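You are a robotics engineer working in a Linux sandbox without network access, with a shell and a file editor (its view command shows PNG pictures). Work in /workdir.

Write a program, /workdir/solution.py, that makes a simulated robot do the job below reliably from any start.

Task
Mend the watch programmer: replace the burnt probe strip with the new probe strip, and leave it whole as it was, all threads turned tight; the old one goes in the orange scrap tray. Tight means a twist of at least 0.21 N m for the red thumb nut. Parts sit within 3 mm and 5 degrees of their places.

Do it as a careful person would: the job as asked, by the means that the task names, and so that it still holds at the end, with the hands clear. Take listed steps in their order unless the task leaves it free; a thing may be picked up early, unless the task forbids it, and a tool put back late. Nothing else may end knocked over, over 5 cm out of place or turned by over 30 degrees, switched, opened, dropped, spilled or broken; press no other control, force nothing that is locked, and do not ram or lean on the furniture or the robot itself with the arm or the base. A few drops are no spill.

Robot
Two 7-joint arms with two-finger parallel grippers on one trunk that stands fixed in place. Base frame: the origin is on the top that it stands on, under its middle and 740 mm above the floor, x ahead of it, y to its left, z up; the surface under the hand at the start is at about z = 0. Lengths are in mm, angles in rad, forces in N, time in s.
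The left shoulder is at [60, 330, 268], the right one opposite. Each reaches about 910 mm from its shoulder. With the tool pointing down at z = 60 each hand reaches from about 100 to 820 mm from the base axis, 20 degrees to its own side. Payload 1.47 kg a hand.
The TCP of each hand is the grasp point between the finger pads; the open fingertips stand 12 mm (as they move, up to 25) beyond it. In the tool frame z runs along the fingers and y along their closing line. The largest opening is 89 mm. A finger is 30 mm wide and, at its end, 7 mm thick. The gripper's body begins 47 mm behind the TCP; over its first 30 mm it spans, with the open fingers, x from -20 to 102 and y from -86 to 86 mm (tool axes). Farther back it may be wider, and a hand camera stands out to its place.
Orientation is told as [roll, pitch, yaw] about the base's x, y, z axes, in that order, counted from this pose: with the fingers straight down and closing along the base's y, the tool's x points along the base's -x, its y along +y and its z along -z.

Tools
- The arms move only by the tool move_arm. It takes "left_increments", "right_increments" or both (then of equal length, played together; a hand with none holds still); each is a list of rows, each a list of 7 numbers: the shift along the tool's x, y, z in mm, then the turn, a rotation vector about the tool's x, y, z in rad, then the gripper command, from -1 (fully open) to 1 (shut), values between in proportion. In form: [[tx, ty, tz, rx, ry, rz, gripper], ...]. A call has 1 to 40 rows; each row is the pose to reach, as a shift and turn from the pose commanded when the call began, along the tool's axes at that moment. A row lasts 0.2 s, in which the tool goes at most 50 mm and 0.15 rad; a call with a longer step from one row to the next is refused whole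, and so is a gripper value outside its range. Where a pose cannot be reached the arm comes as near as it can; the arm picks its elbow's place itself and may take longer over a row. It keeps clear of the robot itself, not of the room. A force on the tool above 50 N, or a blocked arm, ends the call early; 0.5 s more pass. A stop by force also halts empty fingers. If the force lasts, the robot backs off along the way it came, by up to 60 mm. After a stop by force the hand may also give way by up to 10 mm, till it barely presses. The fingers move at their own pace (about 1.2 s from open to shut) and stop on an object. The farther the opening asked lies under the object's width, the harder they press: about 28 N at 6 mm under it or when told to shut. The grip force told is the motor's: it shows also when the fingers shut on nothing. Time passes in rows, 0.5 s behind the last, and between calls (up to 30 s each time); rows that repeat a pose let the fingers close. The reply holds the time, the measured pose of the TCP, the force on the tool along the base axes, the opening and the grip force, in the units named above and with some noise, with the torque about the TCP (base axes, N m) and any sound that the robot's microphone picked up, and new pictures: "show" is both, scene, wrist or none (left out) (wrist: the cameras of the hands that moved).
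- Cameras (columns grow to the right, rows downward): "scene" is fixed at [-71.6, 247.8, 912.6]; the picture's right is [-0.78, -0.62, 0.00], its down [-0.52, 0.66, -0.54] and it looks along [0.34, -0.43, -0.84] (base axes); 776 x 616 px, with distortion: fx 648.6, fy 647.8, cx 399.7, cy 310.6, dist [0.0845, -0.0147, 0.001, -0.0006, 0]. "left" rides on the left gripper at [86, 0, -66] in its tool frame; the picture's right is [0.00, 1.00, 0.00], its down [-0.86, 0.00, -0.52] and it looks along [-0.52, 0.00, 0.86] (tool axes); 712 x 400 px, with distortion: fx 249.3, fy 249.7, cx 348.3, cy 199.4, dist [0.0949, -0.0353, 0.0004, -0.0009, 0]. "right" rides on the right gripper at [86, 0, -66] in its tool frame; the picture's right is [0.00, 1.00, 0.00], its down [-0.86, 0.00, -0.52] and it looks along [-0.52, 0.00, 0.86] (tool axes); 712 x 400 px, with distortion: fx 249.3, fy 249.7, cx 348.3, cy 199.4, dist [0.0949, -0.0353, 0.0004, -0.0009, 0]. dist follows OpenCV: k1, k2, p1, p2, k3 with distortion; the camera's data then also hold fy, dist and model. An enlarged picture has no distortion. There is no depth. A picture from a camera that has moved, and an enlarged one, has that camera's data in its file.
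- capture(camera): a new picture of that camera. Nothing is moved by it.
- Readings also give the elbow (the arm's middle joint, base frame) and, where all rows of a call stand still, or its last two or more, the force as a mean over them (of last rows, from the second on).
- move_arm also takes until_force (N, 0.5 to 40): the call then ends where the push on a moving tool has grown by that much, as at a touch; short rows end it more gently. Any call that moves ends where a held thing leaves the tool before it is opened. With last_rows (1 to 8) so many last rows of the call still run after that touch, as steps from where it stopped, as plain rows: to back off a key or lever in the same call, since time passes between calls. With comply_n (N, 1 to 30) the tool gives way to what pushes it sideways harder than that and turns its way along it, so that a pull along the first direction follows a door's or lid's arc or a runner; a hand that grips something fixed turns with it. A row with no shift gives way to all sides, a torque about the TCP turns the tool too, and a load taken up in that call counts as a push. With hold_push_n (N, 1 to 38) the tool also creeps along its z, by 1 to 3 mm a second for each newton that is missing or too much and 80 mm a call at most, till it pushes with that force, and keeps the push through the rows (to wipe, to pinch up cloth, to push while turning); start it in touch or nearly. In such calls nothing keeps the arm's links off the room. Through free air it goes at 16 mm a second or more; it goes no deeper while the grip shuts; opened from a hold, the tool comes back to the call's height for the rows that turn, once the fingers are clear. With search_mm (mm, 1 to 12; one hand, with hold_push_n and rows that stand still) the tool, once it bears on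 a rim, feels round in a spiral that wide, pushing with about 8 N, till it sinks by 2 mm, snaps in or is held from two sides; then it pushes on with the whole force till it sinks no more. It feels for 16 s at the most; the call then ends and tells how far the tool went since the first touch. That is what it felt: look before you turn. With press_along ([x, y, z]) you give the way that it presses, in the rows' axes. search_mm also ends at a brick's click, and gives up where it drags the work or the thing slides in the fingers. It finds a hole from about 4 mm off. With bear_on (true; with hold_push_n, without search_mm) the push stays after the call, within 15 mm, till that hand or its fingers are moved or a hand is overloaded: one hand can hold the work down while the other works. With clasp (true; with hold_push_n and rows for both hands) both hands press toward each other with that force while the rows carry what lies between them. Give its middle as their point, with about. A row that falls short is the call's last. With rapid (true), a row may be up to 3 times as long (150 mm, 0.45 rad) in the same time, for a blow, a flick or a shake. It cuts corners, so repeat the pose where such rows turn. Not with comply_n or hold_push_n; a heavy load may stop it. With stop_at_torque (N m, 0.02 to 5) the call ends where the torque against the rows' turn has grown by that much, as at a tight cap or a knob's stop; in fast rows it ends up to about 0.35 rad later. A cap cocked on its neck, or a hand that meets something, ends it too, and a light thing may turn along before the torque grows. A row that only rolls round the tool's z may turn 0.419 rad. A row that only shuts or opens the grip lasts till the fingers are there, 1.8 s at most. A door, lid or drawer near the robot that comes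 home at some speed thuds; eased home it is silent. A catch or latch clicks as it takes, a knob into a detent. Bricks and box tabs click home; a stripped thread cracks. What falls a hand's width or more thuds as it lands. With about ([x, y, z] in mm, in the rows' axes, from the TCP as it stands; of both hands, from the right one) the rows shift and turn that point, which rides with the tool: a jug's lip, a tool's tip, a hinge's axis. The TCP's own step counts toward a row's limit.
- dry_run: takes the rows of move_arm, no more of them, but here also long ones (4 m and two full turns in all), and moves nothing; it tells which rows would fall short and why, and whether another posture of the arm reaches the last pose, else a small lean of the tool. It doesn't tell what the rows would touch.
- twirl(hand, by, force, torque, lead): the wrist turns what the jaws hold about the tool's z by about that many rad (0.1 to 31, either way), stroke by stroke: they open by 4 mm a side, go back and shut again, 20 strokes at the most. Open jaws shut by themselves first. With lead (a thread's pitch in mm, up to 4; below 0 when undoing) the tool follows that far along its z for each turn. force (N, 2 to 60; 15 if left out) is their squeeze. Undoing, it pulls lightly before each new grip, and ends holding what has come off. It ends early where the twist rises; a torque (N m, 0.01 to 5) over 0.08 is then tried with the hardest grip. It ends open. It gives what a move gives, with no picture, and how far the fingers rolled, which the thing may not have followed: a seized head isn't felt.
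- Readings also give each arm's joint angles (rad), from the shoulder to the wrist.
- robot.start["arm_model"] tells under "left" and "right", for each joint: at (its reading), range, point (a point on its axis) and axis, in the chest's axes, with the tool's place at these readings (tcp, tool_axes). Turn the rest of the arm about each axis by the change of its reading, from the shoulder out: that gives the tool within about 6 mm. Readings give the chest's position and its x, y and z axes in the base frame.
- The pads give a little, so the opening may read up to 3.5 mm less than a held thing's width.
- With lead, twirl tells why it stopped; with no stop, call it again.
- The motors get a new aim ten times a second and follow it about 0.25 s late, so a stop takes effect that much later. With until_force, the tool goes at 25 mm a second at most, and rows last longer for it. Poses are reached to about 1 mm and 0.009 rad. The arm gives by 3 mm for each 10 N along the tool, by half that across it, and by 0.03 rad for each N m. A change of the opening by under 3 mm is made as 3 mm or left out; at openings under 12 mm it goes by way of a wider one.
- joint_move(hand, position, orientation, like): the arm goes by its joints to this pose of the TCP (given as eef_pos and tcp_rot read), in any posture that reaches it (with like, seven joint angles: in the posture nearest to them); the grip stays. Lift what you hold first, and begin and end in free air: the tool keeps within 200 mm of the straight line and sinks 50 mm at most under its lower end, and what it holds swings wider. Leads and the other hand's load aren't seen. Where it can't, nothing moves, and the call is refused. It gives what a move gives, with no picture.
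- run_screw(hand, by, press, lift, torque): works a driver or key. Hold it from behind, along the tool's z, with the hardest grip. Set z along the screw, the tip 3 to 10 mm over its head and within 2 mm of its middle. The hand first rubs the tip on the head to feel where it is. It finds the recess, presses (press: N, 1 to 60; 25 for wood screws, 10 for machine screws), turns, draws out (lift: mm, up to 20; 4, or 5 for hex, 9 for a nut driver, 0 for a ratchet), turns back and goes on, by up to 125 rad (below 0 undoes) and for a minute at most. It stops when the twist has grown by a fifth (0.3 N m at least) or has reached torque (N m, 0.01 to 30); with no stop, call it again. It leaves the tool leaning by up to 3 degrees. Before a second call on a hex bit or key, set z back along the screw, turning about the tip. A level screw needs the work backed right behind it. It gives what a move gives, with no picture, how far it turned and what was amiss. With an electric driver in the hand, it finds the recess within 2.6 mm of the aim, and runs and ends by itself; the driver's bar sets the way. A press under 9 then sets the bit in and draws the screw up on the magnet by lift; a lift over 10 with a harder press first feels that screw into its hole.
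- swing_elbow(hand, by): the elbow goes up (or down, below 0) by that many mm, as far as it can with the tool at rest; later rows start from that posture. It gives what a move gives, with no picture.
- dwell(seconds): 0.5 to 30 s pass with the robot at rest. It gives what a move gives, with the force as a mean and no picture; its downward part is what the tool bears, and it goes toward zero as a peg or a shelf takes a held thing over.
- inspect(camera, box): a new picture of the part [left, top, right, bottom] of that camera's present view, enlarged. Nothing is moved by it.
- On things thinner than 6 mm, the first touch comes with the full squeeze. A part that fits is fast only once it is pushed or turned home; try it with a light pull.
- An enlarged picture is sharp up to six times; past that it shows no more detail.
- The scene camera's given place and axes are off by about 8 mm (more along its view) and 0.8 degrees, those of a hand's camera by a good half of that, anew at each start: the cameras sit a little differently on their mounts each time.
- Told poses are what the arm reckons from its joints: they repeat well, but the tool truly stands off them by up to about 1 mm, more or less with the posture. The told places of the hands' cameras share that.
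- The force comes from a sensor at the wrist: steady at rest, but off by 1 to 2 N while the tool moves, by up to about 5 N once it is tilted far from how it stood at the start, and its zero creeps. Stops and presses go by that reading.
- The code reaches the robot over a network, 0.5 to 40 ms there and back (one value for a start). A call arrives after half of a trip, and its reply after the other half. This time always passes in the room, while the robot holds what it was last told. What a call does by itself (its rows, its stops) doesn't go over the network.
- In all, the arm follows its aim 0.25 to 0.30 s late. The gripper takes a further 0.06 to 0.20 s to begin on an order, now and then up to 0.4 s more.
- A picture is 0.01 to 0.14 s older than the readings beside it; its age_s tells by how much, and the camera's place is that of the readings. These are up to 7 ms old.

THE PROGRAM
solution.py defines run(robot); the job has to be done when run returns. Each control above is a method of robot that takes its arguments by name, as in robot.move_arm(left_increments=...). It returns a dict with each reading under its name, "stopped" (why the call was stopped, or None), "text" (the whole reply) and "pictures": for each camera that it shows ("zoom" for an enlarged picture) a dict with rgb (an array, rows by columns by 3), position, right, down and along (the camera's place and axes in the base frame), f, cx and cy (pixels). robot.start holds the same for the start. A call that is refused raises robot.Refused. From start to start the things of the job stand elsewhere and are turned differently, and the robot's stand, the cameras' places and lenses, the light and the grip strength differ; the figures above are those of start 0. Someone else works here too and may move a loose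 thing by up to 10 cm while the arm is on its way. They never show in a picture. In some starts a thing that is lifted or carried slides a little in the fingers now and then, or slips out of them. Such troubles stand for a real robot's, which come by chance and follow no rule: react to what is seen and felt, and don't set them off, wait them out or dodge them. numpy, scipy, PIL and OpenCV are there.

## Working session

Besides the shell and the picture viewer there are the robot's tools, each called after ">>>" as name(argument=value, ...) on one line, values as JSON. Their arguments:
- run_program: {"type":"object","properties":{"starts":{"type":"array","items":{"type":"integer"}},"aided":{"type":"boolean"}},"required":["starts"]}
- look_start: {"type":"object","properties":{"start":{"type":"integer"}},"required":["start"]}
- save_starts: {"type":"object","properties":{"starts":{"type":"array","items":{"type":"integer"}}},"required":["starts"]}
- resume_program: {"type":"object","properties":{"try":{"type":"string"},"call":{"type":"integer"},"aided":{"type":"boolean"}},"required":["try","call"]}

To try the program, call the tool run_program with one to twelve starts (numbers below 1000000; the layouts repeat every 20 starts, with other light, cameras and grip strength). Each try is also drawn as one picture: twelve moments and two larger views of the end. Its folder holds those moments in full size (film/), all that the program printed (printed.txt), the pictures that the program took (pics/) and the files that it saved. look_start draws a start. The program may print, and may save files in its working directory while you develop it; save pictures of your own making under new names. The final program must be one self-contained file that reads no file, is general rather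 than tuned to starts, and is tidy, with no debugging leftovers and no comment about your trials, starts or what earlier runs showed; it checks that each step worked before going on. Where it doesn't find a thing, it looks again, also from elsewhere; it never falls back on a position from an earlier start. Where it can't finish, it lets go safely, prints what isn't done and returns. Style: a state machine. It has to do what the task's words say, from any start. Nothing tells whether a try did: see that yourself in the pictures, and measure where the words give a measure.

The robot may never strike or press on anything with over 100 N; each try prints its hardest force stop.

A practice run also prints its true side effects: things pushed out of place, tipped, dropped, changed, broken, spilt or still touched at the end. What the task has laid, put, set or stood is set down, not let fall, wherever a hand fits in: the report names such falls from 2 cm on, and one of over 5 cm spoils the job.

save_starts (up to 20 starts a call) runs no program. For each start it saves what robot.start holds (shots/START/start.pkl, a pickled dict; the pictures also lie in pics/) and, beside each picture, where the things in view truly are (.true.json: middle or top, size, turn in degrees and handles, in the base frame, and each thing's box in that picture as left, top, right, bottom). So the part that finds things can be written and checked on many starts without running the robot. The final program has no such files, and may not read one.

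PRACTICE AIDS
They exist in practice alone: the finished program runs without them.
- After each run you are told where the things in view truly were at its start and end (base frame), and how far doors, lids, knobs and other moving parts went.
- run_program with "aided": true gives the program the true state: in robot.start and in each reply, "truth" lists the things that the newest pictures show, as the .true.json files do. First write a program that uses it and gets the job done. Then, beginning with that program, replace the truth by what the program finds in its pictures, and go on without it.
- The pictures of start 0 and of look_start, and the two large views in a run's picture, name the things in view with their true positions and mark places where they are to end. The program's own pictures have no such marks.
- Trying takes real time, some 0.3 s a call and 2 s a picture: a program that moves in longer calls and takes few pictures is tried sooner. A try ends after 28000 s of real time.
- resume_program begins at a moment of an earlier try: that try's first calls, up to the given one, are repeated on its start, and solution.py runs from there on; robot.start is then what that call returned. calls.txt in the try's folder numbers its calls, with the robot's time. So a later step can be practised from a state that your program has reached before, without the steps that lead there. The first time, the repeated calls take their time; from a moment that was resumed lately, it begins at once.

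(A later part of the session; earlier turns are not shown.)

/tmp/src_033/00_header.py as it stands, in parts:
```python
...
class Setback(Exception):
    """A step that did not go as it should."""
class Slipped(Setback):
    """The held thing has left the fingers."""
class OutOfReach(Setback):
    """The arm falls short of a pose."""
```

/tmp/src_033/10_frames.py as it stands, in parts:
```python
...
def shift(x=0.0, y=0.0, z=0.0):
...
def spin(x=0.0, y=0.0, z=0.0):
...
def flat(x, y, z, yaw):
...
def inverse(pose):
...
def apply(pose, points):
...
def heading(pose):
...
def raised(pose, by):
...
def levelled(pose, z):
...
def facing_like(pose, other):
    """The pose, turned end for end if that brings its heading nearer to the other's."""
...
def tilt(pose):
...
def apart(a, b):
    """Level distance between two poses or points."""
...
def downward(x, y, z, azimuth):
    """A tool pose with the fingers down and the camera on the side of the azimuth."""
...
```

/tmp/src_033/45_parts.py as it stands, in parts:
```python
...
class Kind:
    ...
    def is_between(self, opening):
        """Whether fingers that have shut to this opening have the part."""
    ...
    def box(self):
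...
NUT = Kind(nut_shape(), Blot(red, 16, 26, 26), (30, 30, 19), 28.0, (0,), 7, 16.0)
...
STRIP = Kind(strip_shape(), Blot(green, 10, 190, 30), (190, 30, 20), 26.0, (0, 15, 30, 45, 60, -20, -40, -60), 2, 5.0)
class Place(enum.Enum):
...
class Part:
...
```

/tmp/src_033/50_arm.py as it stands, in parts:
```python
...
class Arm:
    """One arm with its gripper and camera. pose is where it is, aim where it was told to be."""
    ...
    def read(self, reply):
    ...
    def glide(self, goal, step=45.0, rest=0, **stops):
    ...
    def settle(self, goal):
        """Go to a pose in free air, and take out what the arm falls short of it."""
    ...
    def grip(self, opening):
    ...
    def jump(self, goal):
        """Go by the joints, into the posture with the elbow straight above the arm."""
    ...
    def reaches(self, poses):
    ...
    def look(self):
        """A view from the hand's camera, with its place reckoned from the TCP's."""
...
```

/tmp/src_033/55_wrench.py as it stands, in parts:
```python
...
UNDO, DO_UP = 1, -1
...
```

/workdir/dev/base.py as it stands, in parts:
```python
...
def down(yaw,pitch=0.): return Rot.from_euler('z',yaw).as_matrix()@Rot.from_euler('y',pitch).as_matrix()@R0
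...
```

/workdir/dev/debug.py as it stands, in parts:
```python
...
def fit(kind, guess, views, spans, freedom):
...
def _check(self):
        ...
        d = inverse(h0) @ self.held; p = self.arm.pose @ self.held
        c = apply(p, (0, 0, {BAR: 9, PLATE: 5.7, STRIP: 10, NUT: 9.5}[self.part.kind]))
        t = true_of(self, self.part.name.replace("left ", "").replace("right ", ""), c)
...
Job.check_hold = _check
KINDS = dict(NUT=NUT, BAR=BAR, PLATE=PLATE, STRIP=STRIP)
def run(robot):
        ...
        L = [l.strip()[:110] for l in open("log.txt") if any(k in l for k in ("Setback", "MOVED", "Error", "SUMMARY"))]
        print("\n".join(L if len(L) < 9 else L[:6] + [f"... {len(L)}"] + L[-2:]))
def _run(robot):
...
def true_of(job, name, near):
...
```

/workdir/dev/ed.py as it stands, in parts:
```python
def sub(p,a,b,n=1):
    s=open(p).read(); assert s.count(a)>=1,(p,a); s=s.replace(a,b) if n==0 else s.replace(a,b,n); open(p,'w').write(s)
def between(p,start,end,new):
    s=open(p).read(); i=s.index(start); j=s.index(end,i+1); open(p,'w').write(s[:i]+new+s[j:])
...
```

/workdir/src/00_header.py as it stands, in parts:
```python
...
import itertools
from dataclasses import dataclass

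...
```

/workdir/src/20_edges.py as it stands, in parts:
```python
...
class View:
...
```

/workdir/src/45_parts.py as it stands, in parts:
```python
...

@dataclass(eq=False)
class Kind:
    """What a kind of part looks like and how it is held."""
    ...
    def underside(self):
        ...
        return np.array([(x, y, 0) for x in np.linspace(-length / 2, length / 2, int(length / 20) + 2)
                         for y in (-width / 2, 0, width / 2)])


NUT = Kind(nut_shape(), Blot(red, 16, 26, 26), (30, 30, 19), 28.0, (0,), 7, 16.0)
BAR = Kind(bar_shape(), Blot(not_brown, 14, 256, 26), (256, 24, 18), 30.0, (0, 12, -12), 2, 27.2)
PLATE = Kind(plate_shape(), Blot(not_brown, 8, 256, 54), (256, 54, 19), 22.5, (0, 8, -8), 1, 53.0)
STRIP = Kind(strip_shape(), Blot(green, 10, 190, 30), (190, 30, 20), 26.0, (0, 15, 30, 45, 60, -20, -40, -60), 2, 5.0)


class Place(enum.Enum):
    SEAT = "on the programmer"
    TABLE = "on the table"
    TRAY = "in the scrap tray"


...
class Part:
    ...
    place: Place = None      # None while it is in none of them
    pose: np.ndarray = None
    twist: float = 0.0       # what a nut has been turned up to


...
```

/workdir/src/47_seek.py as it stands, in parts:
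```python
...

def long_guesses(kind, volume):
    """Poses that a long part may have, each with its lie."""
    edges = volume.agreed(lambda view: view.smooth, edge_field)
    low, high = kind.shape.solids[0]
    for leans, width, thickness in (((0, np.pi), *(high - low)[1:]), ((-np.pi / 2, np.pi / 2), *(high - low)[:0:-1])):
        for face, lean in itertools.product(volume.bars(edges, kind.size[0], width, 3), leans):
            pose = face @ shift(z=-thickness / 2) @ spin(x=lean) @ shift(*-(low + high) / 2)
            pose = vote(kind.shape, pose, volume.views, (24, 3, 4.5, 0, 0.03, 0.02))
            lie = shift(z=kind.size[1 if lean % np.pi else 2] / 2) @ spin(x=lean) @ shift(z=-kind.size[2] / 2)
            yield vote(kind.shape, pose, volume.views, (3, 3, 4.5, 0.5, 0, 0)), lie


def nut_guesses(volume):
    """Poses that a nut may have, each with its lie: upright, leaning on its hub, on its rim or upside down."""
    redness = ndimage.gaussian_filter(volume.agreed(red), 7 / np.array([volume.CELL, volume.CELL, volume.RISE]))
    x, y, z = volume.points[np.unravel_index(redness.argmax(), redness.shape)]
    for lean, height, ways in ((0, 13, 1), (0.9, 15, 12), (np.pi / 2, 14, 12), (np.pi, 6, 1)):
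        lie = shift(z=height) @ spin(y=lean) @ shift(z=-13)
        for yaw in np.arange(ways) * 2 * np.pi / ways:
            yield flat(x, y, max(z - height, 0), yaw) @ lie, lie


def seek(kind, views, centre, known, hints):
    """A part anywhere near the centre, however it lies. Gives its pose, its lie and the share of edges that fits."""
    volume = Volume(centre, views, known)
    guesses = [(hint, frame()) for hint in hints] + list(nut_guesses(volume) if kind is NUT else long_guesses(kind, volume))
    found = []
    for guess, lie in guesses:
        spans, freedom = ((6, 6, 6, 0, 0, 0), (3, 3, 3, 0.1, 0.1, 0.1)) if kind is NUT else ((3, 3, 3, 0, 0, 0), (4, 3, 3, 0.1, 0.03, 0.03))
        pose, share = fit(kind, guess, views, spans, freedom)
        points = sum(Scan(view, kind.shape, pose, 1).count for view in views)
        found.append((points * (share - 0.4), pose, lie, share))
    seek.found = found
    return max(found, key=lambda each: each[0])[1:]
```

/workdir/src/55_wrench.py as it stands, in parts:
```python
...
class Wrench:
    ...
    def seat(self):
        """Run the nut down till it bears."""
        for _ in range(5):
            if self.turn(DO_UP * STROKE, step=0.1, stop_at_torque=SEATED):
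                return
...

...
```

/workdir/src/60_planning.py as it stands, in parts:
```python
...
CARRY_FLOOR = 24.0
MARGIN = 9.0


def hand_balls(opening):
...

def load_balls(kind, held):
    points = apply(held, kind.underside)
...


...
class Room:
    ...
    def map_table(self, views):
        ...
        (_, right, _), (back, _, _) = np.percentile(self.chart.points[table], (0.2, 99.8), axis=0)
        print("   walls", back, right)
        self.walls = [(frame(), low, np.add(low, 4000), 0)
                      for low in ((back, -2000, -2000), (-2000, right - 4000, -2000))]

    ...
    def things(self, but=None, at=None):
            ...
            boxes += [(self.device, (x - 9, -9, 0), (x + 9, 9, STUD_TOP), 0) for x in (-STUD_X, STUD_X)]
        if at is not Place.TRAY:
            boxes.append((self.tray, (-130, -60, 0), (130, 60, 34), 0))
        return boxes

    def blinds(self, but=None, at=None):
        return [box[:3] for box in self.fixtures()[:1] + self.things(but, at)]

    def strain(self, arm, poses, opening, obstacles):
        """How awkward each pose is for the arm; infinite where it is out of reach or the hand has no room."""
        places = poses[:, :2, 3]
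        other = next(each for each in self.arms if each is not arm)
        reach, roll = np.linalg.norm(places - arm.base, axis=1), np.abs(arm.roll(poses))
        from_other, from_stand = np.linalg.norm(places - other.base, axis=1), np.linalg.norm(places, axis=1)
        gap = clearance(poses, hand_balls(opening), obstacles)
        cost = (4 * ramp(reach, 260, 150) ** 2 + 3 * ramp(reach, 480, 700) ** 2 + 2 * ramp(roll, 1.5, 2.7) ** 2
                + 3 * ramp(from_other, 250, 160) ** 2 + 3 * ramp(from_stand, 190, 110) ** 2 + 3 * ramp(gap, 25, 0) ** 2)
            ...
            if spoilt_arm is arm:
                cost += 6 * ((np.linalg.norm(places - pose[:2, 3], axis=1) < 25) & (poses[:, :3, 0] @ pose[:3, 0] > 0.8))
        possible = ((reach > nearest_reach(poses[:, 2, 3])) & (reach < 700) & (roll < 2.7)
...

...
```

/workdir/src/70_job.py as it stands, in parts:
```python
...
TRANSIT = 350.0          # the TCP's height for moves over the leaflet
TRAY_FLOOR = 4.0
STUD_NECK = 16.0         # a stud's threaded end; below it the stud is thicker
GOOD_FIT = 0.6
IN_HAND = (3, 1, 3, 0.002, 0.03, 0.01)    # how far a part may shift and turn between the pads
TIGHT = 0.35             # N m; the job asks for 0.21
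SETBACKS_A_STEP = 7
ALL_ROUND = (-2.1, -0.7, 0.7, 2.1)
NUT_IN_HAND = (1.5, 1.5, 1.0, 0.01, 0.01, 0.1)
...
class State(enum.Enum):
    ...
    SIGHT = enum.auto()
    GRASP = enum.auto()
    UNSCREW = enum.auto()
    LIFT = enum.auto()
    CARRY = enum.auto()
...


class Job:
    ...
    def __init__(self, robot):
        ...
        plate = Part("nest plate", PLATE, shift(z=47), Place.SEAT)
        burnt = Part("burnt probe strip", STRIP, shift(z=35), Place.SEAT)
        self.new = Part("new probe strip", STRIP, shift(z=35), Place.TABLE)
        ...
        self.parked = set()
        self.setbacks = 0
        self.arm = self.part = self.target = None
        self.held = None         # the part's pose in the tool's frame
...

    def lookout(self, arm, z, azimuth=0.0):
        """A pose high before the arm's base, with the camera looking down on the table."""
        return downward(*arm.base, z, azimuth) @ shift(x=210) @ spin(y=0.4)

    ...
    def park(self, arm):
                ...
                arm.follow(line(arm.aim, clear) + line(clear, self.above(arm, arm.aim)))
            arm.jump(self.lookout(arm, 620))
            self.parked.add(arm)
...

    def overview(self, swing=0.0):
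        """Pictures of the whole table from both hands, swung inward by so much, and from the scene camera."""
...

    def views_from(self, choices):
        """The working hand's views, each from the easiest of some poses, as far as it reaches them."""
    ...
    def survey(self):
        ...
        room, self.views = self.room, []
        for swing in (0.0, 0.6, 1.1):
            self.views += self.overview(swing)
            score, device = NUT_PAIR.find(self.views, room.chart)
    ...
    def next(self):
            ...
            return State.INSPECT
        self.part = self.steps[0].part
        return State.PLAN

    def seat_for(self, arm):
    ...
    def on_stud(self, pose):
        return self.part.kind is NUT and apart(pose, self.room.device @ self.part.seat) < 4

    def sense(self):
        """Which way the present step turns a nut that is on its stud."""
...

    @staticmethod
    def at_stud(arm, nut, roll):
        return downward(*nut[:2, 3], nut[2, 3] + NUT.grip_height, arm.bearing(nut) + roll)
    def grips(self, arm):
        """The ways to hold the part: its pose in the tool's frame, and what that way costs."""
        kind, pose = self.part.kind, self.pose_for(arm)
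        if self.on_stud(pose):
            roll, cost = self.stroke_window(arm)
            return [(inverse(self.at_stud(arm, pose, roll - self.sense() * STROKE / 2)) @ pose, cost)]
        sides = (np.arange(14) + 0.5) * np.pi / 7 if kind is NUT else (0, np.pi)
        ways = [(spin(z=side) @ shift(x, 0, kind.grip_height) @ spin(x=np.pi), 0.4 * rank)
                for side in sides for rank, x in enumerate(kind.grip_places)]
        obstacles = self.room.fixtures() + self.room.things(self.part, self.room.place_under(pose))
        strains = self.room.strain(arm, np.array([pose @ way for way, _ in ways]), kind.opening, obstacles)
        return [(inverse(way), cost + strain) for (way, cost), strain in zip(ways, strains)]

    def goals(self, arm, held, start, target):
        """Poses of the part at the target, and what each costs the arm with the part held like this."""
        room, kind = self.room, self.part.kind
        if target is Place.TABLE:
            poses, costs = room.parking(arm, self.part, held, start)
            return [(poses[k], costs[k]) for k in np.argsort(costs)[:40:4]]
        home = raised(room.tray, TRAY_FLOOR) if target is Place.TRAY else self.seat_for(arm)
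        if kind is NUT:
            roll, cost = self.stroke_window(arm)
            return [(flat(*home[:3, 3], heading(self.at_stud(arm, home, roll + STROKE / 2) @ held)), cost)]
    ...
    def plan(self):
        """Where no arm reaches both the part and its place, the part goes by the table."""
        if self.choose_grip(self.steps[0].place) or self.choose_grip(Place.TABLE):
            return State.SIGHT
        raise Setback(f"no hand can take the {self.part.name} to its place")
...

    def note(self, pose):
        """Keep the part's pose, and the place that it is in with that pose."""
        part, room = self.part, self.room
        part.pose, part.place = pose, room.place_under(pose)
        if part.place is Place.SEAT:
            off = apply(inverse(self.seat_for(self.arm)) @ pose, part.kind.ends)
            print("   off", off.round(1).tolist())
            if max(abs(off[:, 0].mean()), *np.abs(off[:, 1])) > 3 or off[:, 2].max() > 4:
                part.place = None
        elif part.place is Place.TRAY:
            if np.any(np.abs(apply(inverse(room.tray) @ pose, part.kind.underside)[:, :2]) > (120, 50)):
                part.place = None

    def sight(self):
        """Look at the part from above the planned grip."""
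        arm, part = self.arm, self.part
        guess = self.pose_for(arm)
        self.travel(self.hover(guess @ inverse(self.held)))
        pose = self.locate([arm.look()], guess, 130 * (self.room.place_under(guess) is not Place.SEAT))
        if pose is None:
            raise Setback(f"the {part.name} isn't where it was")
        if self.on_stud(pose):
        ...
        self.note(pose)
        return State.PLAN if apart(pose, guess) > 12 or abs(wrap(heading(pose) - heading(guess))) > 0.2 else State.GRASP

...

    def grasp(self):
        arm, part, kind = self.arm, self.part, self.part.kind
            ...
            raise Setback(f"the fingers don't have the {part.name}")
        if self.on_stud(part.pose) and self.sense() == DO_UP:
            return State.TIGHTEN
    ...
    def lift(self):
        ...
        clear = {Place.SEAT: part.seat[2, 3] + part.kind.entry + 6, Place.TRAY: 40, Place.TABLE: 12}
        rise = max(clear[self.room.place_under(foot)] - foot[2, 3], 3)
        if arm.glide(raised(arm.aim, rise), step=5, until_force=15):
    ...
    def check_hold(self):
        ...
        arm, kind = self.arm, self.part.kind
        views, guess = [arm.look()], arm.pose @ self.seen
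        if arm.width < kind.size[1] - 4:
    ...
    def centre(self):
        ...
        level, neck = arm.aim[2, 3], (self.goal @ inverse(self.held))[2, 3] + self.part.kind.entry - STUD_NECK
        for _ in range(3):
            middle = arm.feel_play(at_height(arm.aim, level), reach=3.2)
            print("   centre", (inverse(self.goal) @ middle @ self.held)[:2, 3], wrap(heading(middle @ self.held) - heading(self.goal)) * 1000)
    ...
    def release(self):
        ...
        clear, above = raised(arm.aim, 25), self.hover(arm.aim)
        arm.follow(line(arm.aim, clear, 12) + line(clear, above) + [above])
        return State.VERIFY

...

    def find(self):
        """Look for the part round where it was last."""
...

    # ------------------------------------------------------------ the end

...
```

View /workdir/m0.png

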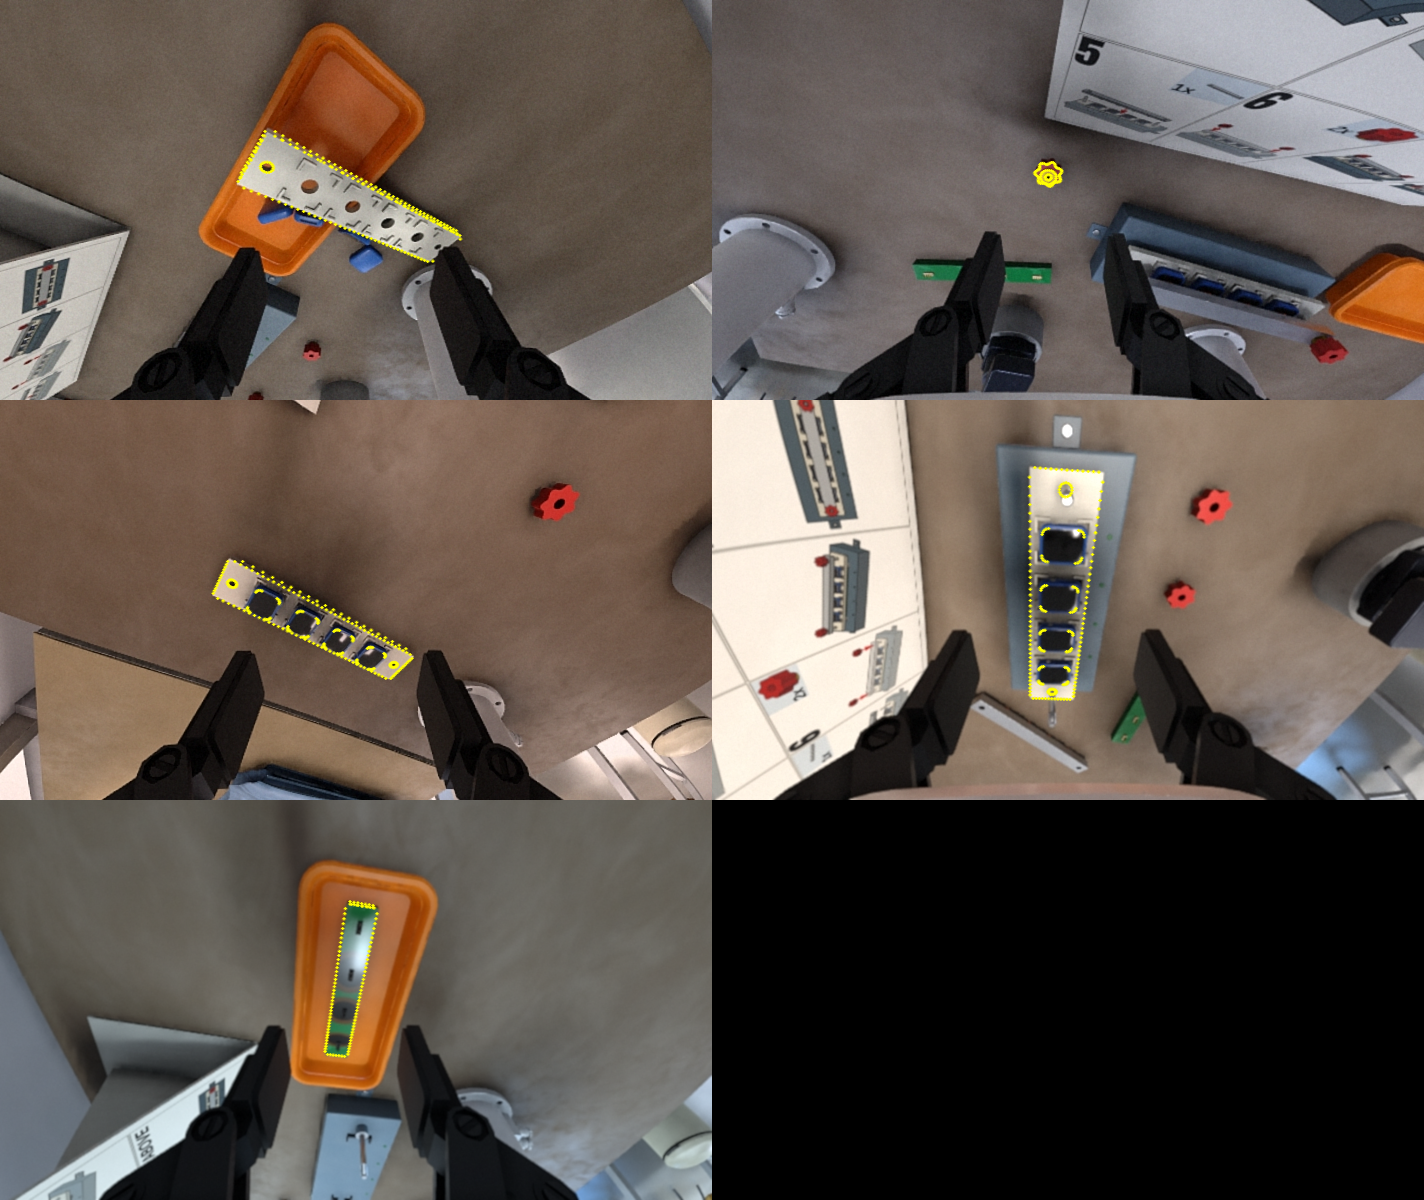

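```bash
cd /workdir && cat > /tmp/e.py <<'E'
exec(open('/workdir/dev/ed.py').read())
K='/workdir/src/47_seek.py'
s=open(K).read(); i=s.index("def long_guesses"); open(K,'w').write(s[:i]+'''def long_guesses(kind, volume):
    """Poses that a long part may have, each with how far it has rolled over."""
    edges = volume.agreed(lambda view: view.smooth, edge_field)
    low, high = kind.shape.solids[0]
    _, width, thickness = high - low
    for leans, across, deep in (((0, np.pi), width, thickness), ((-np.pi / 2, np.pi / 2), thickness, width)):
        for face, lean in itertools.product(volume.bars(edges, kind.size[0], across, 3), leans):
            pose = face @ shift(z=-deep / 2) @ spin(x=lean) @ shift(*-(low + high) / 2)
            pose = vote(kind.shape, pose, volume.views, (24, 3, 4.5, 0, 0.03, 0.02))
            yield vote(kind.shape, pose, volume.views, (3, 3, 4.5, 0.5, 0, 0)), lean


def nut_guesses(volume):
    """Poses that a nut may have, each with its lean: upright, on the edge of its hub, on its rim or upside down."""
    redness = ndimage.gaussian_filter(volume.agreed(red), 7 / np.array([volume.CELL, volume.CELL, volume.RISE]))
    knob = volume.points[np.unravel_index(redness.argmax(), redness.shape)]
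    for lean, ways in zip(NUT_LEANS, (1, 12, 12, 1)):
        for yaw in np.arange(ways) * 2 * np.pi / ways:
            yield flat(*knob, yaw) @ spin(y=lean) @ shift(z=-KNOB_MIDDLE), lean


def seek(kind, volume, hint):
    """The ways that a part may lie in the volume: the evidence for each, the stance and the lean."""
    if kind is NUT:
        guesses, spans, freedom = nut_guesses(volume), (6, 6, 6, 0, 0, 0), (3, 3, 3, 0.1, 0.1, 0.1)
    else:
        guesses, spans, freedom = long_guesses(kind, volume), (3, 3, 3, 0, 0, 0), (4, 3, 3, 0.1, 0.03, 0.03)
    for guess, lean in [(hint, 0), *guesses]:
        pose, share = fit(kind, guess, volume.views, spans, freedom)
        if share > FAIR_FIT:
            points = sum(Scan(view, kind.shape, pose, 1).count for view in volume.views)
            yield points * (share - 0.4), pose @ inverse(kind.lie(lean)), lean
''')
sub(P,'''@dataclass(eq=False)
class Kind:''','''GOOD_FIT, FAIR_FIT = 0.6, 0.52    # shares of a part's edges that have to show
KNOB_MIDDLE = 13.0
NUT_LEANS = (0, 0.9, np.pi / 2, np.pi)


@dataclass(eq=False)
class Kind:''')
sub(J,"GOOD_FIT = 0.6\n","")
sub(P,'''                         for y in (-width / 2, 0, width / 2)])
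''','''                         for y in (-width / 2, 0, width / 2)])

    def lie(self, lean):
        """The pose of a part that has tipped over by lean, in its stance: the frame in the middle of its lowest side."""
        if self is NUT:
            return shift(z=np.interp(lean, NUT_LEANS, (KNOB_MIDDLE, 15, 14, 6))) @ spin(y=lean) @ shift(z=-KNOB_MIDDLE)
        return shift(z=self.size[1 if lean % np.pi else 2] / 2) @ spin(x=lean) @ shift(z=-self.size[2] / 2)
''')
sub(P,'''    pose: np.ndarray = None
''','''    pose: np.ndarray = None  # its stance, if it has tipped over
    lean: float = 0.0        # how far it has tipped over
''')
sub(P,"\n\n\nclass Place","\nBURNT_STRIP = replace(STRIP, shape=strip_shape(probes=False))\n\n\nclass Place")
sub(H,"from dataclasses import dataclass","from dataclasses import dataclass, replace")
sub(J,'Part("burnt probe strip", STRIP,','Part("burnt probe strip", BURNT_STRIP,')
sub(D,"STRIP=STRIP)","STRIP=STRIP, BURNT_STRIP=BURNT_STRIP)")
sub(D,"STRIP: 10,","STRIP: 10, BURNT_STRIP: 10,")
# room
sub(G,'''        if at is not Place.TRAY:
            boxes.append((self.tray, (-130, -60, 0), (130, 60, 34), 0))
        return boxes

    def blinds(self, but=None, at=None):
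        return [box[:3] for box in self.fixtures()[:1] + self.things(but, at)]
''','''        if at is not Place.TRAY:
            return boxes + [(self.tray, (-130, -60, 0), (130, 60, 34), 0)]
        rims = [((-130, 57, 0), (130, 60, 34)), ((127, -60, 0), (130, 60, 34))]
        return boxes + [(self.tray @ spin(z=side), *rim, 0) for side in (0, np.pi) for rim in rims]

    def blinds(self, but=None, at=None):
        return [box[:3] for box in self.fixtures()[:1] + self.walls + self.things(but, at)]

    def likelihood(self, kind, stance, lean):
        """How well a way to lie agrees with what is under the part."""
        feet = apply(stance, kind.underside)
        on_base = np.all(np.abs(apply(inverse(self.device), feet)[:, :2]) < (134, 50), 1)
        gap = (feet[:, 2] - 35 * on_base).min()
        return (0.8 if lean else 1.0) * (0.3 if gap < -4 else 0.6 if gap > 6 and not on_base.any() else 1.0)
''')
sub(G,'''        places = poses[:, :2, 3]
        other =''','''        places = (poses @ shift(z=-WRIST))[:, :2, 3]
        other =''')
sub(G,"MARGIN = 9.0\n","MARGIN = 9.0\nWRIST = 250.0    # behind the TCP\n")
sub(G,"(np.linalg.norm(places - pose[:2, 3], axis=1) < 25)","(np.linalg.norm(poses[:, :2, 3] - pose[:2, 3], axis=1) < 25)")
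sub(G,'        print("   walls", back, right)\n','')
sub(G,'''def load_balls(''','''def pitched(angle):
    """A tool pose that has a small part on the table between its pads, pitched by the angle with the camera rising."""
    height = 2 + 25 * np.cos(angle) + 15 * abs(np.sin(angle))
    return shift(-16 * np.sin(angle), 0, height) @ spin(x=np.pi) @ spin(y=angle)


def load_balls(''')
# job
sub(J,"SETBACKS_A_STEP = 7\n","SETBACKS_A_STEP, PLANS_A_STEP = 7, 16\nPITCH_RANGE = (-0.25, 1.15)    # of a hand at the table\n")
sub(J,"        self.setbacks = 0\n        self.arm","        self.setbacks = self.plans = 0\n        self.arm")
sub(J,"            self.setbacks = 0\n        if not self.steps","            self.setbacks = self.plans = 0\n        if not self.steps")
sub(J,'''        self.part = self.steps[0].part
        return State.PLAN
''','''        self.part = self.steps[0].part
        return State.PLAN if self.plans < PLANS_A_STEP else State.WITHDRAW
''')
sub(J,'''        if self.choose_grip(self.steps[0].place) or self.choose_grip(Place.TABLE):
''','''        self.plans += 1
        target = Place.TABLE if self.is_askew() and self.steps[0].place is Place.SEAT else self.steps[0].place
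        if self.choose_grip(target) or self.choose_grip(Place.TABLE):
''')
sub(J,'''"""Where no arm reaches both the part and its place, the part goes by the table."""''','''"""A part goes by the table if it lies askew, or if no arm reaches both it and its place."""''')
sub(J,'''    def sense(self):''','''    def is_askew(self):
        """Whether the part lies as it fell, in none of its places."""
        return self.part.place is None and not self.on_stud(self.part.pose)

    def sense(self):''')
sub(J,"return self.part.kind is NUT and apart(pose, self.room.device @ self.part.seat) < 4","return self.part.kind is NUT and not self.part.lean and apart(pose, self.room.device @ self.part.seat) < 4")
between(J,"        sides = (np.arange(14)","    def goals(",'''        sides = (np.arange(14) + 0.5) * np.pi / 7 if kind is NUT else (0, np.pi)
        if kind is NUT and lean:
            ways = [(spin(z=side) @ pitched(PITCH_RANGE[0]), 0) for side in (sides if lean == np.pi else [0])]
        else:
            ways = [(spin(z=side) @ shift(x, 0, kind.grip_height) @ spin(x=np.pi), 0.4 * rank)
                    for side in sides for rank, x in enumerate(kind.grip_places)]
        place = self.room.place_under(pose)
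        obstacles = self.room.fixtures() + self.room.things(self.part, None if self.is_askew() and place is Place.SEAT else place)
        strains = self.room.strain(arm, np.array([pose @ way for way, _ in ways]), kind.opening, obstacles)
        return [(inverse(way), cost + strain) for (way, cost), strain in zip(ways, strains)]

''')
sub(J,"kind, pose = self.part.kind, self.pose_for(arm)\n        if self.on_stud","kind, lean, pose = self.part.kind, self.part.lean, self.pose_for(arm)\n        if self.on_stud")
between(J,"    def overview(","    def views_from",'''    def overview(self, z):
        """Pictures of the whole table from both hands at this height, and from the scene camera."""
        views = []
        for arm in sorted(self.arms, key=lambda each: each is not self.arm):
            self.park(arm)
        for arm in self.arms:
            arm.jump(self.lookout(arm, z))
            arm.glide(arm.aim)
            views.append(arm.look())
            arm.jump(self.lookout(arm, PARKED))
        views.append(self.scene())
        for view in views:
            if view.camera.table is None:
                view.camera.table = table_colour(view)
        return views

''')
sub(J,"arm.jump(self.lookout(arm, 620))","arm.jump(self.lookout(arm, PARKED))")
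sub(J,"TRAY_FLOOR = 4.0\n","PARKED, LOOKOUTS = 620.0, (480.0, 580.0, 400.0)\nTRAY_FLOOR = 4.0\n")
sub(J,"def lookout(self, arm, z, azimuth=0.0):","@staticmethod\n    def lookout(arm, z):")
sub(J,"downward(*arm.base, z, azimuth) @ shift(x=210)","downward(*arm.base, z, 0) @ shift(x=210)")
sub(J,'''        for swing in (0.0, 0.6, 1.1):
            self.views += self.overview(swing)''','''        for z in LOOKOUTS:
            self.views += self.overview(z)''')
between(J,"    def note(self","    def sight(self",'''    def note(self, pose):
        """Keep the part's pose, and the place that it is in with that pose."""
        part, room = self.part, self.room
        place, feet = room.place_under(pose), part.kind.underside
        if place is Place.SEAT:
            off = apply(inverse(self.seat_for(self.arm)) @ pose, part.kind.ends)
            print("   off", off.round(1).tolist())
            is_in = max(abs(off[:, 0].mean()), *np.abs(off[:, 1])) < 3 and off[:, 2].max() < 4
        elif place is Place.TRAY:
            is_in = np.all(np.abs(apply(inverse(room.tray) @ pose, feet)) < (120, 50, 25))
        else:
            is_in = apply(pose, feet)[:, 2].max() < 5
        is_scrap = place is Place.TRAY and self.steps[0].place is Place.TRAY
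        if place is not Place.SEAT and is_in and not is_scrap and not part.lean:
            is_in = tilt(pose) < 0.15
            pose = levelled(pose, TRAY_FLOOR * (place is Place.TRAY)) if is_in else pose
        part.pose, part.place = pose, place if is_in and (is_scrap or not part.lean) else None

''')
sub(J,'''        self.travel(self.hover(guess @ inverse(self.held)))
''','''        self.travel(self.hover(guess @ inverse(self.held)))
        if self.is_askew():
            return State.PICK_UP
''')
sub(J,"return State.PLAN if apart(pose, guess) > 12","return State.NEXT if apart(pose, guess) > 12")
sub(J,"    GRASP = enum.auto()\n","    GRASP = enum.auto()\n    PICK_UP = enum.auto()\n")
between(J,"    def grasp(self):","        if self.on_stud(part.pose) and self.sense() == DO_UP:",'''    def approach(self):
        """Bring the open fingers to just above the part. Gives the tool's pose for the grip."""
        arm, tool = self.arm, self.part.pose @ inverse(self.held)
        if not arm.reaches([raised(tool, 30), tool]):
            arm.pose = tool
            raise OutOfReach(f"the {arm.side} hand can't get down to the {self.part.name}")
        arm.opening = self.part.kind.opening
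        arm.glide(tool @ shift(z=-45))
        arm.settle(tool @ shift(z=-22))
        return tool

    def pick_up(self):
        """Take a part that lies askew. A nut that has tipped over is turned toward upright on its way."""
        arm, part, tool = self.arm, self.part, self.approach()
        arm.glide(tool, step=3.5, until_force=6)
        if arm.pose[2, 3] > tool[2, 3] + 7:
            raise Setback(f"the fingers meet something beside the {part.name}")
        arm.grip(NEARLY_SHUT)
        if not NEARLY_SHUT + 3 < arm.width < part.kind.size[1] + 6:
            raise Setback(f"the fingers don't have the {part.name}")
        self.held, self.clarity, self.holding = inverse(arm.pose) @ part.pose, 0.0, True
        if part.kind is NUT and part.lean:
            self.held = inverse(pitched(min(part.lean + PITCH_RANGE[0], PITCH_RANGE[1])))
            if not self.choose_anew(Place.TABLE):
                raise Setback(f"there is no room to right the {part.name}")
        return State.LIFT

    def grasp(self):
        arm, part, kind, tool = self.arm, self.part, self.part.kind, self.approach()
        pose = self.locate([arm.look()], part.pose)
        if pose is None or apart(pose, part.pose) > 4:
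            raise Setback(f"the {part.name} is no longer under the hand")
        if arm.glide(tool, step=3.5, until_force=7) and arm.pose[2, 3] > tool[2, 3] + 2:
            raise Setback(f"the fingers meet something beside the {part.name}")
        arm.grip(kind.squeeze)
        if not kind.is_between(arm.width):
            raise Setback(f"the fingers don't have the {part.name}")
''')
sub(J,"TRAY_FLOOR = 4.0\n","TRAY_FLOOR = 4.0\nNEARLY_SHUT = 3.0\n")
sub(J,"rise = max(clear[self.room.place_under(foot)] - foot[2, 3], 3)","rise = max(clear[self.room.place_under(foot)] - apply(foot, part.kind.ends)[:, 2].min(), 3)")
between(J,"        views, guess = [arm.look()], arm.pose @ self.seen","        if kind is NUT:\n            pose, share = fit(kind, guess, views, (4.5",'''        if arm.width < arm.opening + 3:
            raise Slipped(f"the {self.part.name} has left the fingers")
        if not self.clarity:
            return
        views, guess = [arm.look()], arm.pose @ self.seen
''')
sub(J,"        for _ in range(3):\n            middle = arm.feel_play","        for _ in range(5):\n            middle = arm.feel_play")
sub(J,'''        arm.follow(line(arm.aim, clear, 12) + line(clear, above) + [above])
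        return State.VERIFY''','''        arm.follow(line(arm.aim, clear, 12) + line(clear, above) + [above])
        return State.VERIFY if self.clarity else State.FIND''')
between(J,"    def find(self):","    # ------------------------------------------------------------ the end",'''    def examine(self, centre):
        """Look at a place from all round. Tells whether the part is there, and notes how it lies."""
        part, room, last = self.part, self.room, self.arm
        self.arm = min(self.arms, key=lambda arm: abs(apart(centre, arm.base) - 360) + 100 * (arm is not last))
        views = self.views_round(centre, np.array(ALL_ROUND) + 0.15 * (self.setbacks - 1))
        if len(views) < 2:
            return False
        volume = Volume(centre, views, room.blinds(part, Place.TRAY))
        ways = [(evidence * room.likelihood(part.kind, stance, lean), stance, lean)
                for evidence, stance, lean in seek(part.kind, volume, self.seat_for(self.arm))]
        for each in sorted(ways, key=lambda way: -way[0])[:3]: print("   way", round(each[0]), each[1][:3, 3], round(np.degrees(heading(each[1]))), round(tilt(each[1]), 2), round(each[2], 1))
        evidence, stance, lean = max(ways, key=lambda way: way[0], default=(0, None, 0))
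        if evidence < 8 * len(views):
            return False
        part.lean = lean
        self.note(stance if lean else facing_like(stance, part.pose))
        return True

    def find(self):
        """Look for the part round where it was last."""
        return State.NEXT if self.examine(self.part.pose) else State.SEARCH

    def search(self):
        """Look for the part all over the table, and then closely at the likeliest places."""
        part, room = self.part, self.room
        spots = [part.kind.blot.find([view], room.chart, blinds=room.blinds(part))
                 for view in self.overview(LOOKOUTS[self.setbacks % len(LOOKOUTS)])]
        places = [pose for score, pose in sorted(spots, key=lambda spot: -spot[0]) if score > 0.25] + [room.device, room.tray]
        for k, place in enumerate(places):
            if all(apart(place, other) > 80 for other in places[:k]) and self.examine(place):
                return State.NEXT
        raise Setback(f"the {part.name} is nowhere to be seen")

''')
E
python3 /tmp/e.py && cat > dev/drop.py <<'E'

# ---- practice only: let go of the part somewhere on a carry, to exercise the recovery
import random
DROP_CHANCE = 0.4
DROP_ONLY = None
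_follow, _travel, _examine = Arm.follow, Job.travel, Job.examine
_armed = {}
def travel(self, goal):
    if "rng" not in _armed: _armed.update(rng=random.Random(int(abs(self.room.device[0, 3] * 1e4)) + SEED), seen=set())
    key = len(self.steps)
    if self.holding and self.clarity and key not in _armed["seen"] and sys._getframe(1).f_code.co_name in ("carry", "aim_at_tray"):
        _armed["seen"].add(key)
        if _armed["rng"].random() < DROP_CHANCE and (DROP_ONLY is None or self.part.kind in DROP_ONLY): _armed["job"] = self
    _travel(self, goal)
def follow(self, poses, openings=None, **stops):
    job = _armed.pop("job", None)
    if job is None: return _follow(self, poses, openings, **stops)
    k = _armed["rng"].randrange(len(poses) - 1)
    _follow(self, poses[:k + 2], ([self.opening] * k + [self.width + 8] * 2))
    print("SUMMARY drop", job.part.name, "to", job.target.name, "row", k, "of", len(poses), "foot", (inverse(job.room.device) @ poses[k] @ job.held)[:3, 3].round())
    raise Slipped("let go")
def examine(self, centre):
    ok = _examine(self, centre)
    p = self.part; c = apply(p.pose @ p.kind.lie(p.lean), (0, 0, p.kind.size[2] / 2))
    t = true_of(self, p.name.replace("left ", "").replace("right ", ""), c)
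    print("SUMMARY exam", ok, p.place and p.place.name, "lean %.1f tilt %.2f" % (p.lean, tilt(p.pose)), c.round(), t and (t["centre"], t["tilt"]))
    return ok
import sys
SEED = 0
Arm.follow, Job.travel, Job.examine = follow, travel, examine
E
sed -i 's/L if len(L) < 9 else L\[:6\] + \[f"... {len(L)}"\] + L\[-2:\]/L[-1:]/' dev/debug.py && ./build.sh dev/debug.py dev/drop.py && python3 -c "import solution" && sed -n '/def note/,/def sight/p' src/70_job.py
```

```text
    def note(self, pose):
        """Keep the part's pose, and the place that it is in with that pose."""
        part, room = self.part, self.room
        place, feet = room.place_under(pose), part.kind.underside
        if place is Place.SEAT:
            off = apply(inverse(self.seat_for(self.arm)) @ pose, part.kind.ends)
            print("   off", off.round(1).tolist())
            is_in = max(abs(off[:, 0].mean()), *np.abs(off[:, 1])) < 3 and off[:, 2].max() < 4
        elif place is Place.TRAY:
            is_in = np.all(np.abs(apply(inverse(room.tray) @ pose, feet)) < (120, 50, 25))
        else:
            is_in = apply(pose, feet)[:, 2].max() < 5
        is_scrap = place is Place.TRAY and self.steps[0].place is Place.TRAY
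        if place is not Place.SEAT and is_in and not is_scrap and not part.lean:
            is_in = tilt(pose) < 0.15
            pose = levelled(pose, TRAY_FLOOR * (place is Place.TRAY)) if is_in else pose
        part.pose, part.place = pose, place if is_in and (is_scrap or not part.lean) else None

    def sight(self):
```

>>> run_program(starts=[7,1], aided=true)

```text
start 7: the program ran to its end; ended at 1222 s after 490 calls; force stops 0; side effects: none; picture: runs/034_start7/film.png
truly, at the start (base frame, mm): new probe strip middle [285.0, 62.0, 10.0], turned 160.0 degrees; nest plate middle [280.0, -155.0, 53.0], turned -90.0 degrees; clamp bar middle [280.0, -155.0, 75.0], turned -90.0 degrees; blue watch module middle [280.0, -80.0, 60.0], turned -90.0 degrees; blue watch module middle [280.0, -130.0, 60.0], turned -90.0 degrees; blue watch module middle [280.0, -180.0, 60.0], turned -90.0 degrees; blue watch module middle [280.0, -230.0, 60.0], turned -90.0 degrees; red thumb nut middle [280.0, -40.0, 93.0], turned -90.0 degrees; red thumb nut middle [280.0, -270.0, 93.0], turned -90.0 degrees; orange scrap tray top [330.0, -475.0, 4.0], turned -90.0 degrees; orange scrap tray middle [330.0, -475.0, 17.0], turned -90.0 degrees; leaflet middle [528.0, -226.0, 133.0], turned -96.0 degrees
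truly, at the end (base frame, mm): new probe strip middle [285.0, 62.0, 10.0], turned 160.0 degrees; nest plate middle [280.0, -155.0, 53.0], turned -90.0 degrees; clamp bar middle [280.0, -155.0, 75.0], turned -90.0 degrees; blue watch module middle [280.0, -80.0, 61.0], turned -90.0 degrees; blue watch module middle [280.0, -130.0, 61.0], turned -90.0 degrees; blue watch module middle [280.0, -180.0, 61.0], turned -90.0 degrees; blue watch module middle [280.0, -230.0, 61.0], turned -90.0 degrees; red thumb nut middle [133.0, 152.0, 10.0], turned -45.0 degrees; red thumb nut middle [268.0, -325.0, 15.0], turned 63.0 degrees; orange scrap tray top [330.0, -475.0, 4.0], turned -90.0 degrees
SUMMARY calls 490 clock 1222 left ['right thumb nut on the table']

start 1: the program ran to its end; ended at 311 s after 153 calls; force stops 0; side effects: none; picture: runs/034_start1/film.png
truly, at the start (base frame, mm): new probe strip middle [269.0, 228.0, 10.0], turned -36.0 degrees; nest plate middle [280.0, -55.0, 53.0], turned -90.0 degrees; clamp bar middle [280.0, -55.0, 75.0], turned -90.0 degrees; blue watch module middle [280.0, 20.0, 60.0], turned -90.0 degrees; blue watch module middle [280.0, -30.0, 60.0], turned -90.0 degrees; blue watch module middle [280.0, -80.0, 60.0], turned -90.0 degrees; blue watch module middle [280.0, -130.0, 60.0], turned -90.0 degrees; red thumb nut middle [280.0, 60.0, 93.0], turned -90.0 degrees; red thumb nut middle [280.0, -170.0, 93.0], turned -90.0 degrees; orange scrap tray top [330.0, -375.0, 4.0], turned -90.0 degrees; leaflet middle [545.0, 24.0, 133.0], turned -88.0 degrees; orange scrap tray middle [330.0, -375.0, 17.0], turned -90.0 degrees
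truly, at the end (base frame, mm): new probe strip middle [269.0, 228.0, 10.0], turned -36.0 degrees; nest plate middle [280.0, -55.0, 53.0], turned -90.0 degrees; clamp bar middle [280.0, -55.0, 75.0], turned -90.0 degrees; blue watch module middle [280.0, 20.0, 60.0], turned -90.0 degrees; blue watch module middle [280.0, -30.0, 60.0], turned -90.0 degrees; blue watch module middle [280.0, -80.0, 60.0], turned -90.0 degrees; blue watch module middle [280.0, -130.0, 60.0], turned -90.0 degrees; red thumb nut middle [128.0, 152.0, 10.0], turned 142.0 degrees; red thumb nut middle [280.0, -170.0, 93.0], turned -90.0 degrees; orange scrap tray top [330.0, -375.0, 4.0], turned -90.0 degrees; leaflet middle [545.0, 24.0, 133.0], turned -88.0 degrees
SUMMARY calls 153 clock 311 left ['left thumb nut on the table']
```

```bash
cd /workdir; grep -v "^   fit" runs/034_start1/log.txt | sed -n 8,60p | cut -c1-150; echo ======; grep -v "^   fit" runs/034_start7/log.txt | sed -n 12,75p | cut -c1-150
```

```text
[41 80s] SIGHT left thumb nut right tool [-0. -0.] roll -1.8 -> TABLE [208. 152.] -67 roll -1.6
   off [[0.0, -0.1, -0.0], [0.0, -0.1, -0.0]]
[43 87s] GRASP  
   seen 1.00 [-0.26 -0.29 -0.38]
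[52 96s] UNSCREW  
   turns 0.40:-0.04:0 3.19:0.02:0 3.59:-0.01:1 3.59:0.02:1 3.59:-0.03:0 3.59:-0.04:0 3.59:-0.03:1 3.59:-0.04:1 3.59:-0.02:0 3.59:0.01:1 3.59:0.01:1 3.
[76 174s] LIFT  
   share 0.92 of 1.00
   hold d [-0.3 -0.3 -0. ] [0 0 0] | true-est [-0.3  0.4  0.3] span 19 est tilt 3
[78 175s] CARRY  
SUMMARY drop left thumb nut to TABLE row 8 of 40 foot [-157.   -7.  102.]
Setback in CARRY: let go
[79 178s] RECOVER  
[81 181s] FIND  
   way 11 [166.31 146.42 -15.51] -9 0.05 0
   way 10 [166.91 143.7   -8.17] 48 0.22 0.9
   way 8 [161.46 147.95  -6.72] -119 0.27 1.6
SUMMARY exam False None lean 0.0 tilt 0.00 [271. 106. 105.] ([164.0, 148.0, 10.0], 180)
[89 201s] SEARCH  
   !! 108 right hand out of reach, approached as far as the arm can: row 4 (row 4: the arm would meet the other arm; short by 7.0 mm and 0.052 rad)
Setback in SEARCH: the right arm falls short
[108 234s] RECOVER  
[110 236s] FIND  
   way 77 [164.83 147.89   1.36] 5 0.04 3.1
   way 24 [164.37 147.24  -5.26] -18 0.01 0
   way 19 [167.36 147.55  -3.16] 122 0.02 1.6
SUMMARY exam True None lean 3.1 tilt 0.04 [164. 148.  11.] ([164.0, 148.0, 10.0], 180)
[118 255s] SIGHT left thumb nut right tool [ 4. -1.] roll -1.5 -> TABLE [160. 152.] 0 roll -1.6
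[120 274s] PICK_UP  
[125 279s] LIFT  
   hold d [0. 0. 0.] [0 0 0] | true-est [10.5 -0.6  1.4] span 19 est tilt 1365
[126 280s] CARRY  
   !! 127 right hand out of reach, approached as far as the arm can: row 8 (row 8: the arm would meet the other arm; short by 2.0 mm and 0.175 rad)
Setback in CARRY: the right arm falls short
[127 282s] RECOVER  
[127 282s] LIFT  
   hold d [0. 0. 0.] [0 0 0] | true-est [11.3 -0.4  2.3] span 36 est tilt 901
[128 283s] CARRY  
   !! 129 right hand out of reach, approached as far as the arm can: row 6 (row 6: the arm would meet the other arm; short by 2.0 mm and 0.192 rad)
Setback in CARRY: the right arm falls short
[129 285s] RECOVER  
[129 285s] LIFT  
   hold d [0. 0. 0.] [0 0 0] | true-est [11.1 -0.8  2. ] span 36 est tilt 907
[130 286s] CARRY  
   !! 131 right hand out of reach, approached as far as the arm can: row 6 (row 6: the arm would meet the other arm; short by 1.0 mm and 0.105 rad)
Setback in CARRY: the right arm falls short
[131 287s] RECOVER  
[131 287s] LIFT  
   hold d [0. 0. 0.] [0 0 0] | true-est [11. -0.  2.] span 38 est tilt 827
[132 288s] CARRY  
   !! 133 right hand out of reach, approached as far as the arm can: row 7 (row 7: the arm would meet the other arm; short by 1.0 mm and 0.087 rad)
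Setback in CARRY: the right arm falls short
[133 290s] RECOVER  
======
[53 102s] UNSCREW  
   turns 0.40:-0.05:4 3.19:-0.03:3 3.59:-0.03:2 3.59:-0.03:2 3.59:-0.03:1 3.59:-0.04:0 3.59:0.02:1 3.59:-0.01:0 3.59:-0.02:0 3.59:-0.03:1 3.59:-0.03:1
[77 177s] LIFT  
   share 0.99 of 1.00
   hold d [-0.   0.1 -0.2] [0 0 0] | true-est [-0.3 -0.2  0.2] span 20 est tilt 7
[79 178s] CARRY  
SUMMARY drop left thumb nut to TABLE row 8 of 36 foot [-187.  -15.   42.]
Setback in CARRY: let go
[80 182s] RECOVER  
[82 184s] FIND  
   way 26 [222.26  55.35  -1.4 ] -129 0.1 0.9
   way 9 [223.9   57.43  -8.35] 34 0.15 0.9
   way 9 [230.33  52.61  -4.49] -78 0.23 0.9
SUMMARY exam False None lean 0.0 tilt 0.00 [264.  41.  40.] ([226.0, 52.0, 15.0], 154)
[90 205s] SEARCH  
   way 9 [228.13  54.03  -3.77] -113 0.17 0.9
   way 9 [230.84  49.91  -6.12] -140 0.27 0.9
   way 8 [217.37  53.07  -8.27] -40 0.22 0.9
SUMMARY exam False None lean 0.0 tilt 0.00 [264.  41.  40.] ([226.0, 52.0, 15.0], 154)
   way 9 [ 490.13 -206.23  102.25] -150 0.14 1.6
   way 7 [ 491.19 -210.08  103.25] 91 0.07 0.9
SUMMARY exam False None lean 0.0 tilt 0.00 [264.  41.  40.] ([226.0, 52.0, 15.0], 154)
   way 29 [ 285.16 -288.8    92.02] 16 0.04 0
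   way 19 [ 296.13 -292.27   99.08] -118 0.34 1.6
SUMMARY exam False None lean 0.0 tilt 0.00 [264.  41.  40.] ([226.0, 52.0, 15.0], 154)
Setback in SEARCH: the left thumb nut is nowhere to be seen
[130 300s] RECOVER  
[132 310s] FIND  
   way 11 [222.35  53.01  -6.33] -102 0.23 0.9
   way 9 [226.18  54.25  -2.65] -108 0.27 0.9
   way 7 [224.2   59.55  -2.47] -160 0.23 0.9
SUMMARY exam False None lean 0.0 tilt 0.00 [264.  41.  40.] ([226.0, 52.0, 15.0], 154)
[140 331s] SEARCH  
   way 10 [227.89  46.02  -8.71] 125 0.1 0.9
   way 10 [219.63  56.95  -3.77] -129 0.25 0.9
   way 4 [226.57  63.75  -2.88] -61 0.3 1.6
SUMMARY exam False None lean 0.0 tilt 0.00 [264.  41.  40.] ([226.0, 52.0, 15.0], 154)
   way 11 [ 491.44 -212.77  102.3 ] -61 0.28 1.6
   way 11 [ 493.07 -206.25  104.52] -24 0.09 0.9
   way 9 [ 489.19 -208.19  104.95] 121 0.16 1.6
SUMMARY exam False None lean 0.0 tilt 0.00 [264.  41.  40.] ([226.0, 52.0, 15.0], 154)
   way 14 [ 290.03 -294.46   95.65] 126 0.1 0.9
   way 7 [ 280.85 -287.35   92.2 ] 161 0.3 0.9
SUMMARY exam False None lean 0.0 tilt 0.00 [264.  41.  40.] ([226.0, 52.0, 15.0], 154)
Setback in SEARCH: the left thumb nut is nowhere to be seen
[178 433s] RECOVER  
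[180 442s] FIND  
   way 12 [223.77  53.69  -4.55] -135 0.31 0.9
   way 11 [223.73  56.47  -7.74] 0 0.05 0
   way 9 [225.33  53.09  -8.84] -79 0.25 0.9
SUMMARY exam False None lean 0.0 tilt 0.00 [264.  41.  40.] ([226.0, 52.0, 15.0], 154)
[188 463s] SEARCH  
   way 20 [225.44  54.97  -8.87] 8 0.03 0
   way 7 [223.07  48.93  -3.47] -59 0.31 1.6
SUMMARY exam False None lean 0.0 tilt 0.00 [264.  41.  40.] ([226.0, 52.0, 15.0], 154)
   way 9 [ 494.03 -207.91  104.35] -7 0.08 0.9
   way 8 [ 485.13 -204.28  109.69] 43 0.33 0.9
   way 8 [ 492.24 -205.46  100.37] -91 0.01 0.9
SUMMARY exam False None lean 0.0 tilt 0.00 [264.  41.  40.] ([226.0, 52.0, 15.0], 154)
   way 22 [ 281.83 -281.38   87.43] -120 0.18 1.6
   way 21 [ 287.23 -286.09   89.93] -8 0.05 0
   way 15 [ 289.5  -287.43   90.67] 59 0.17 1.6
SUMMARY exam False None lean 0.0 tilt 0.00 [264.  41.  40.] ([226.0, 52.0, 15.0], 154)
Setback in SEARCH: the left thumb nut is nowhere to be seen
```

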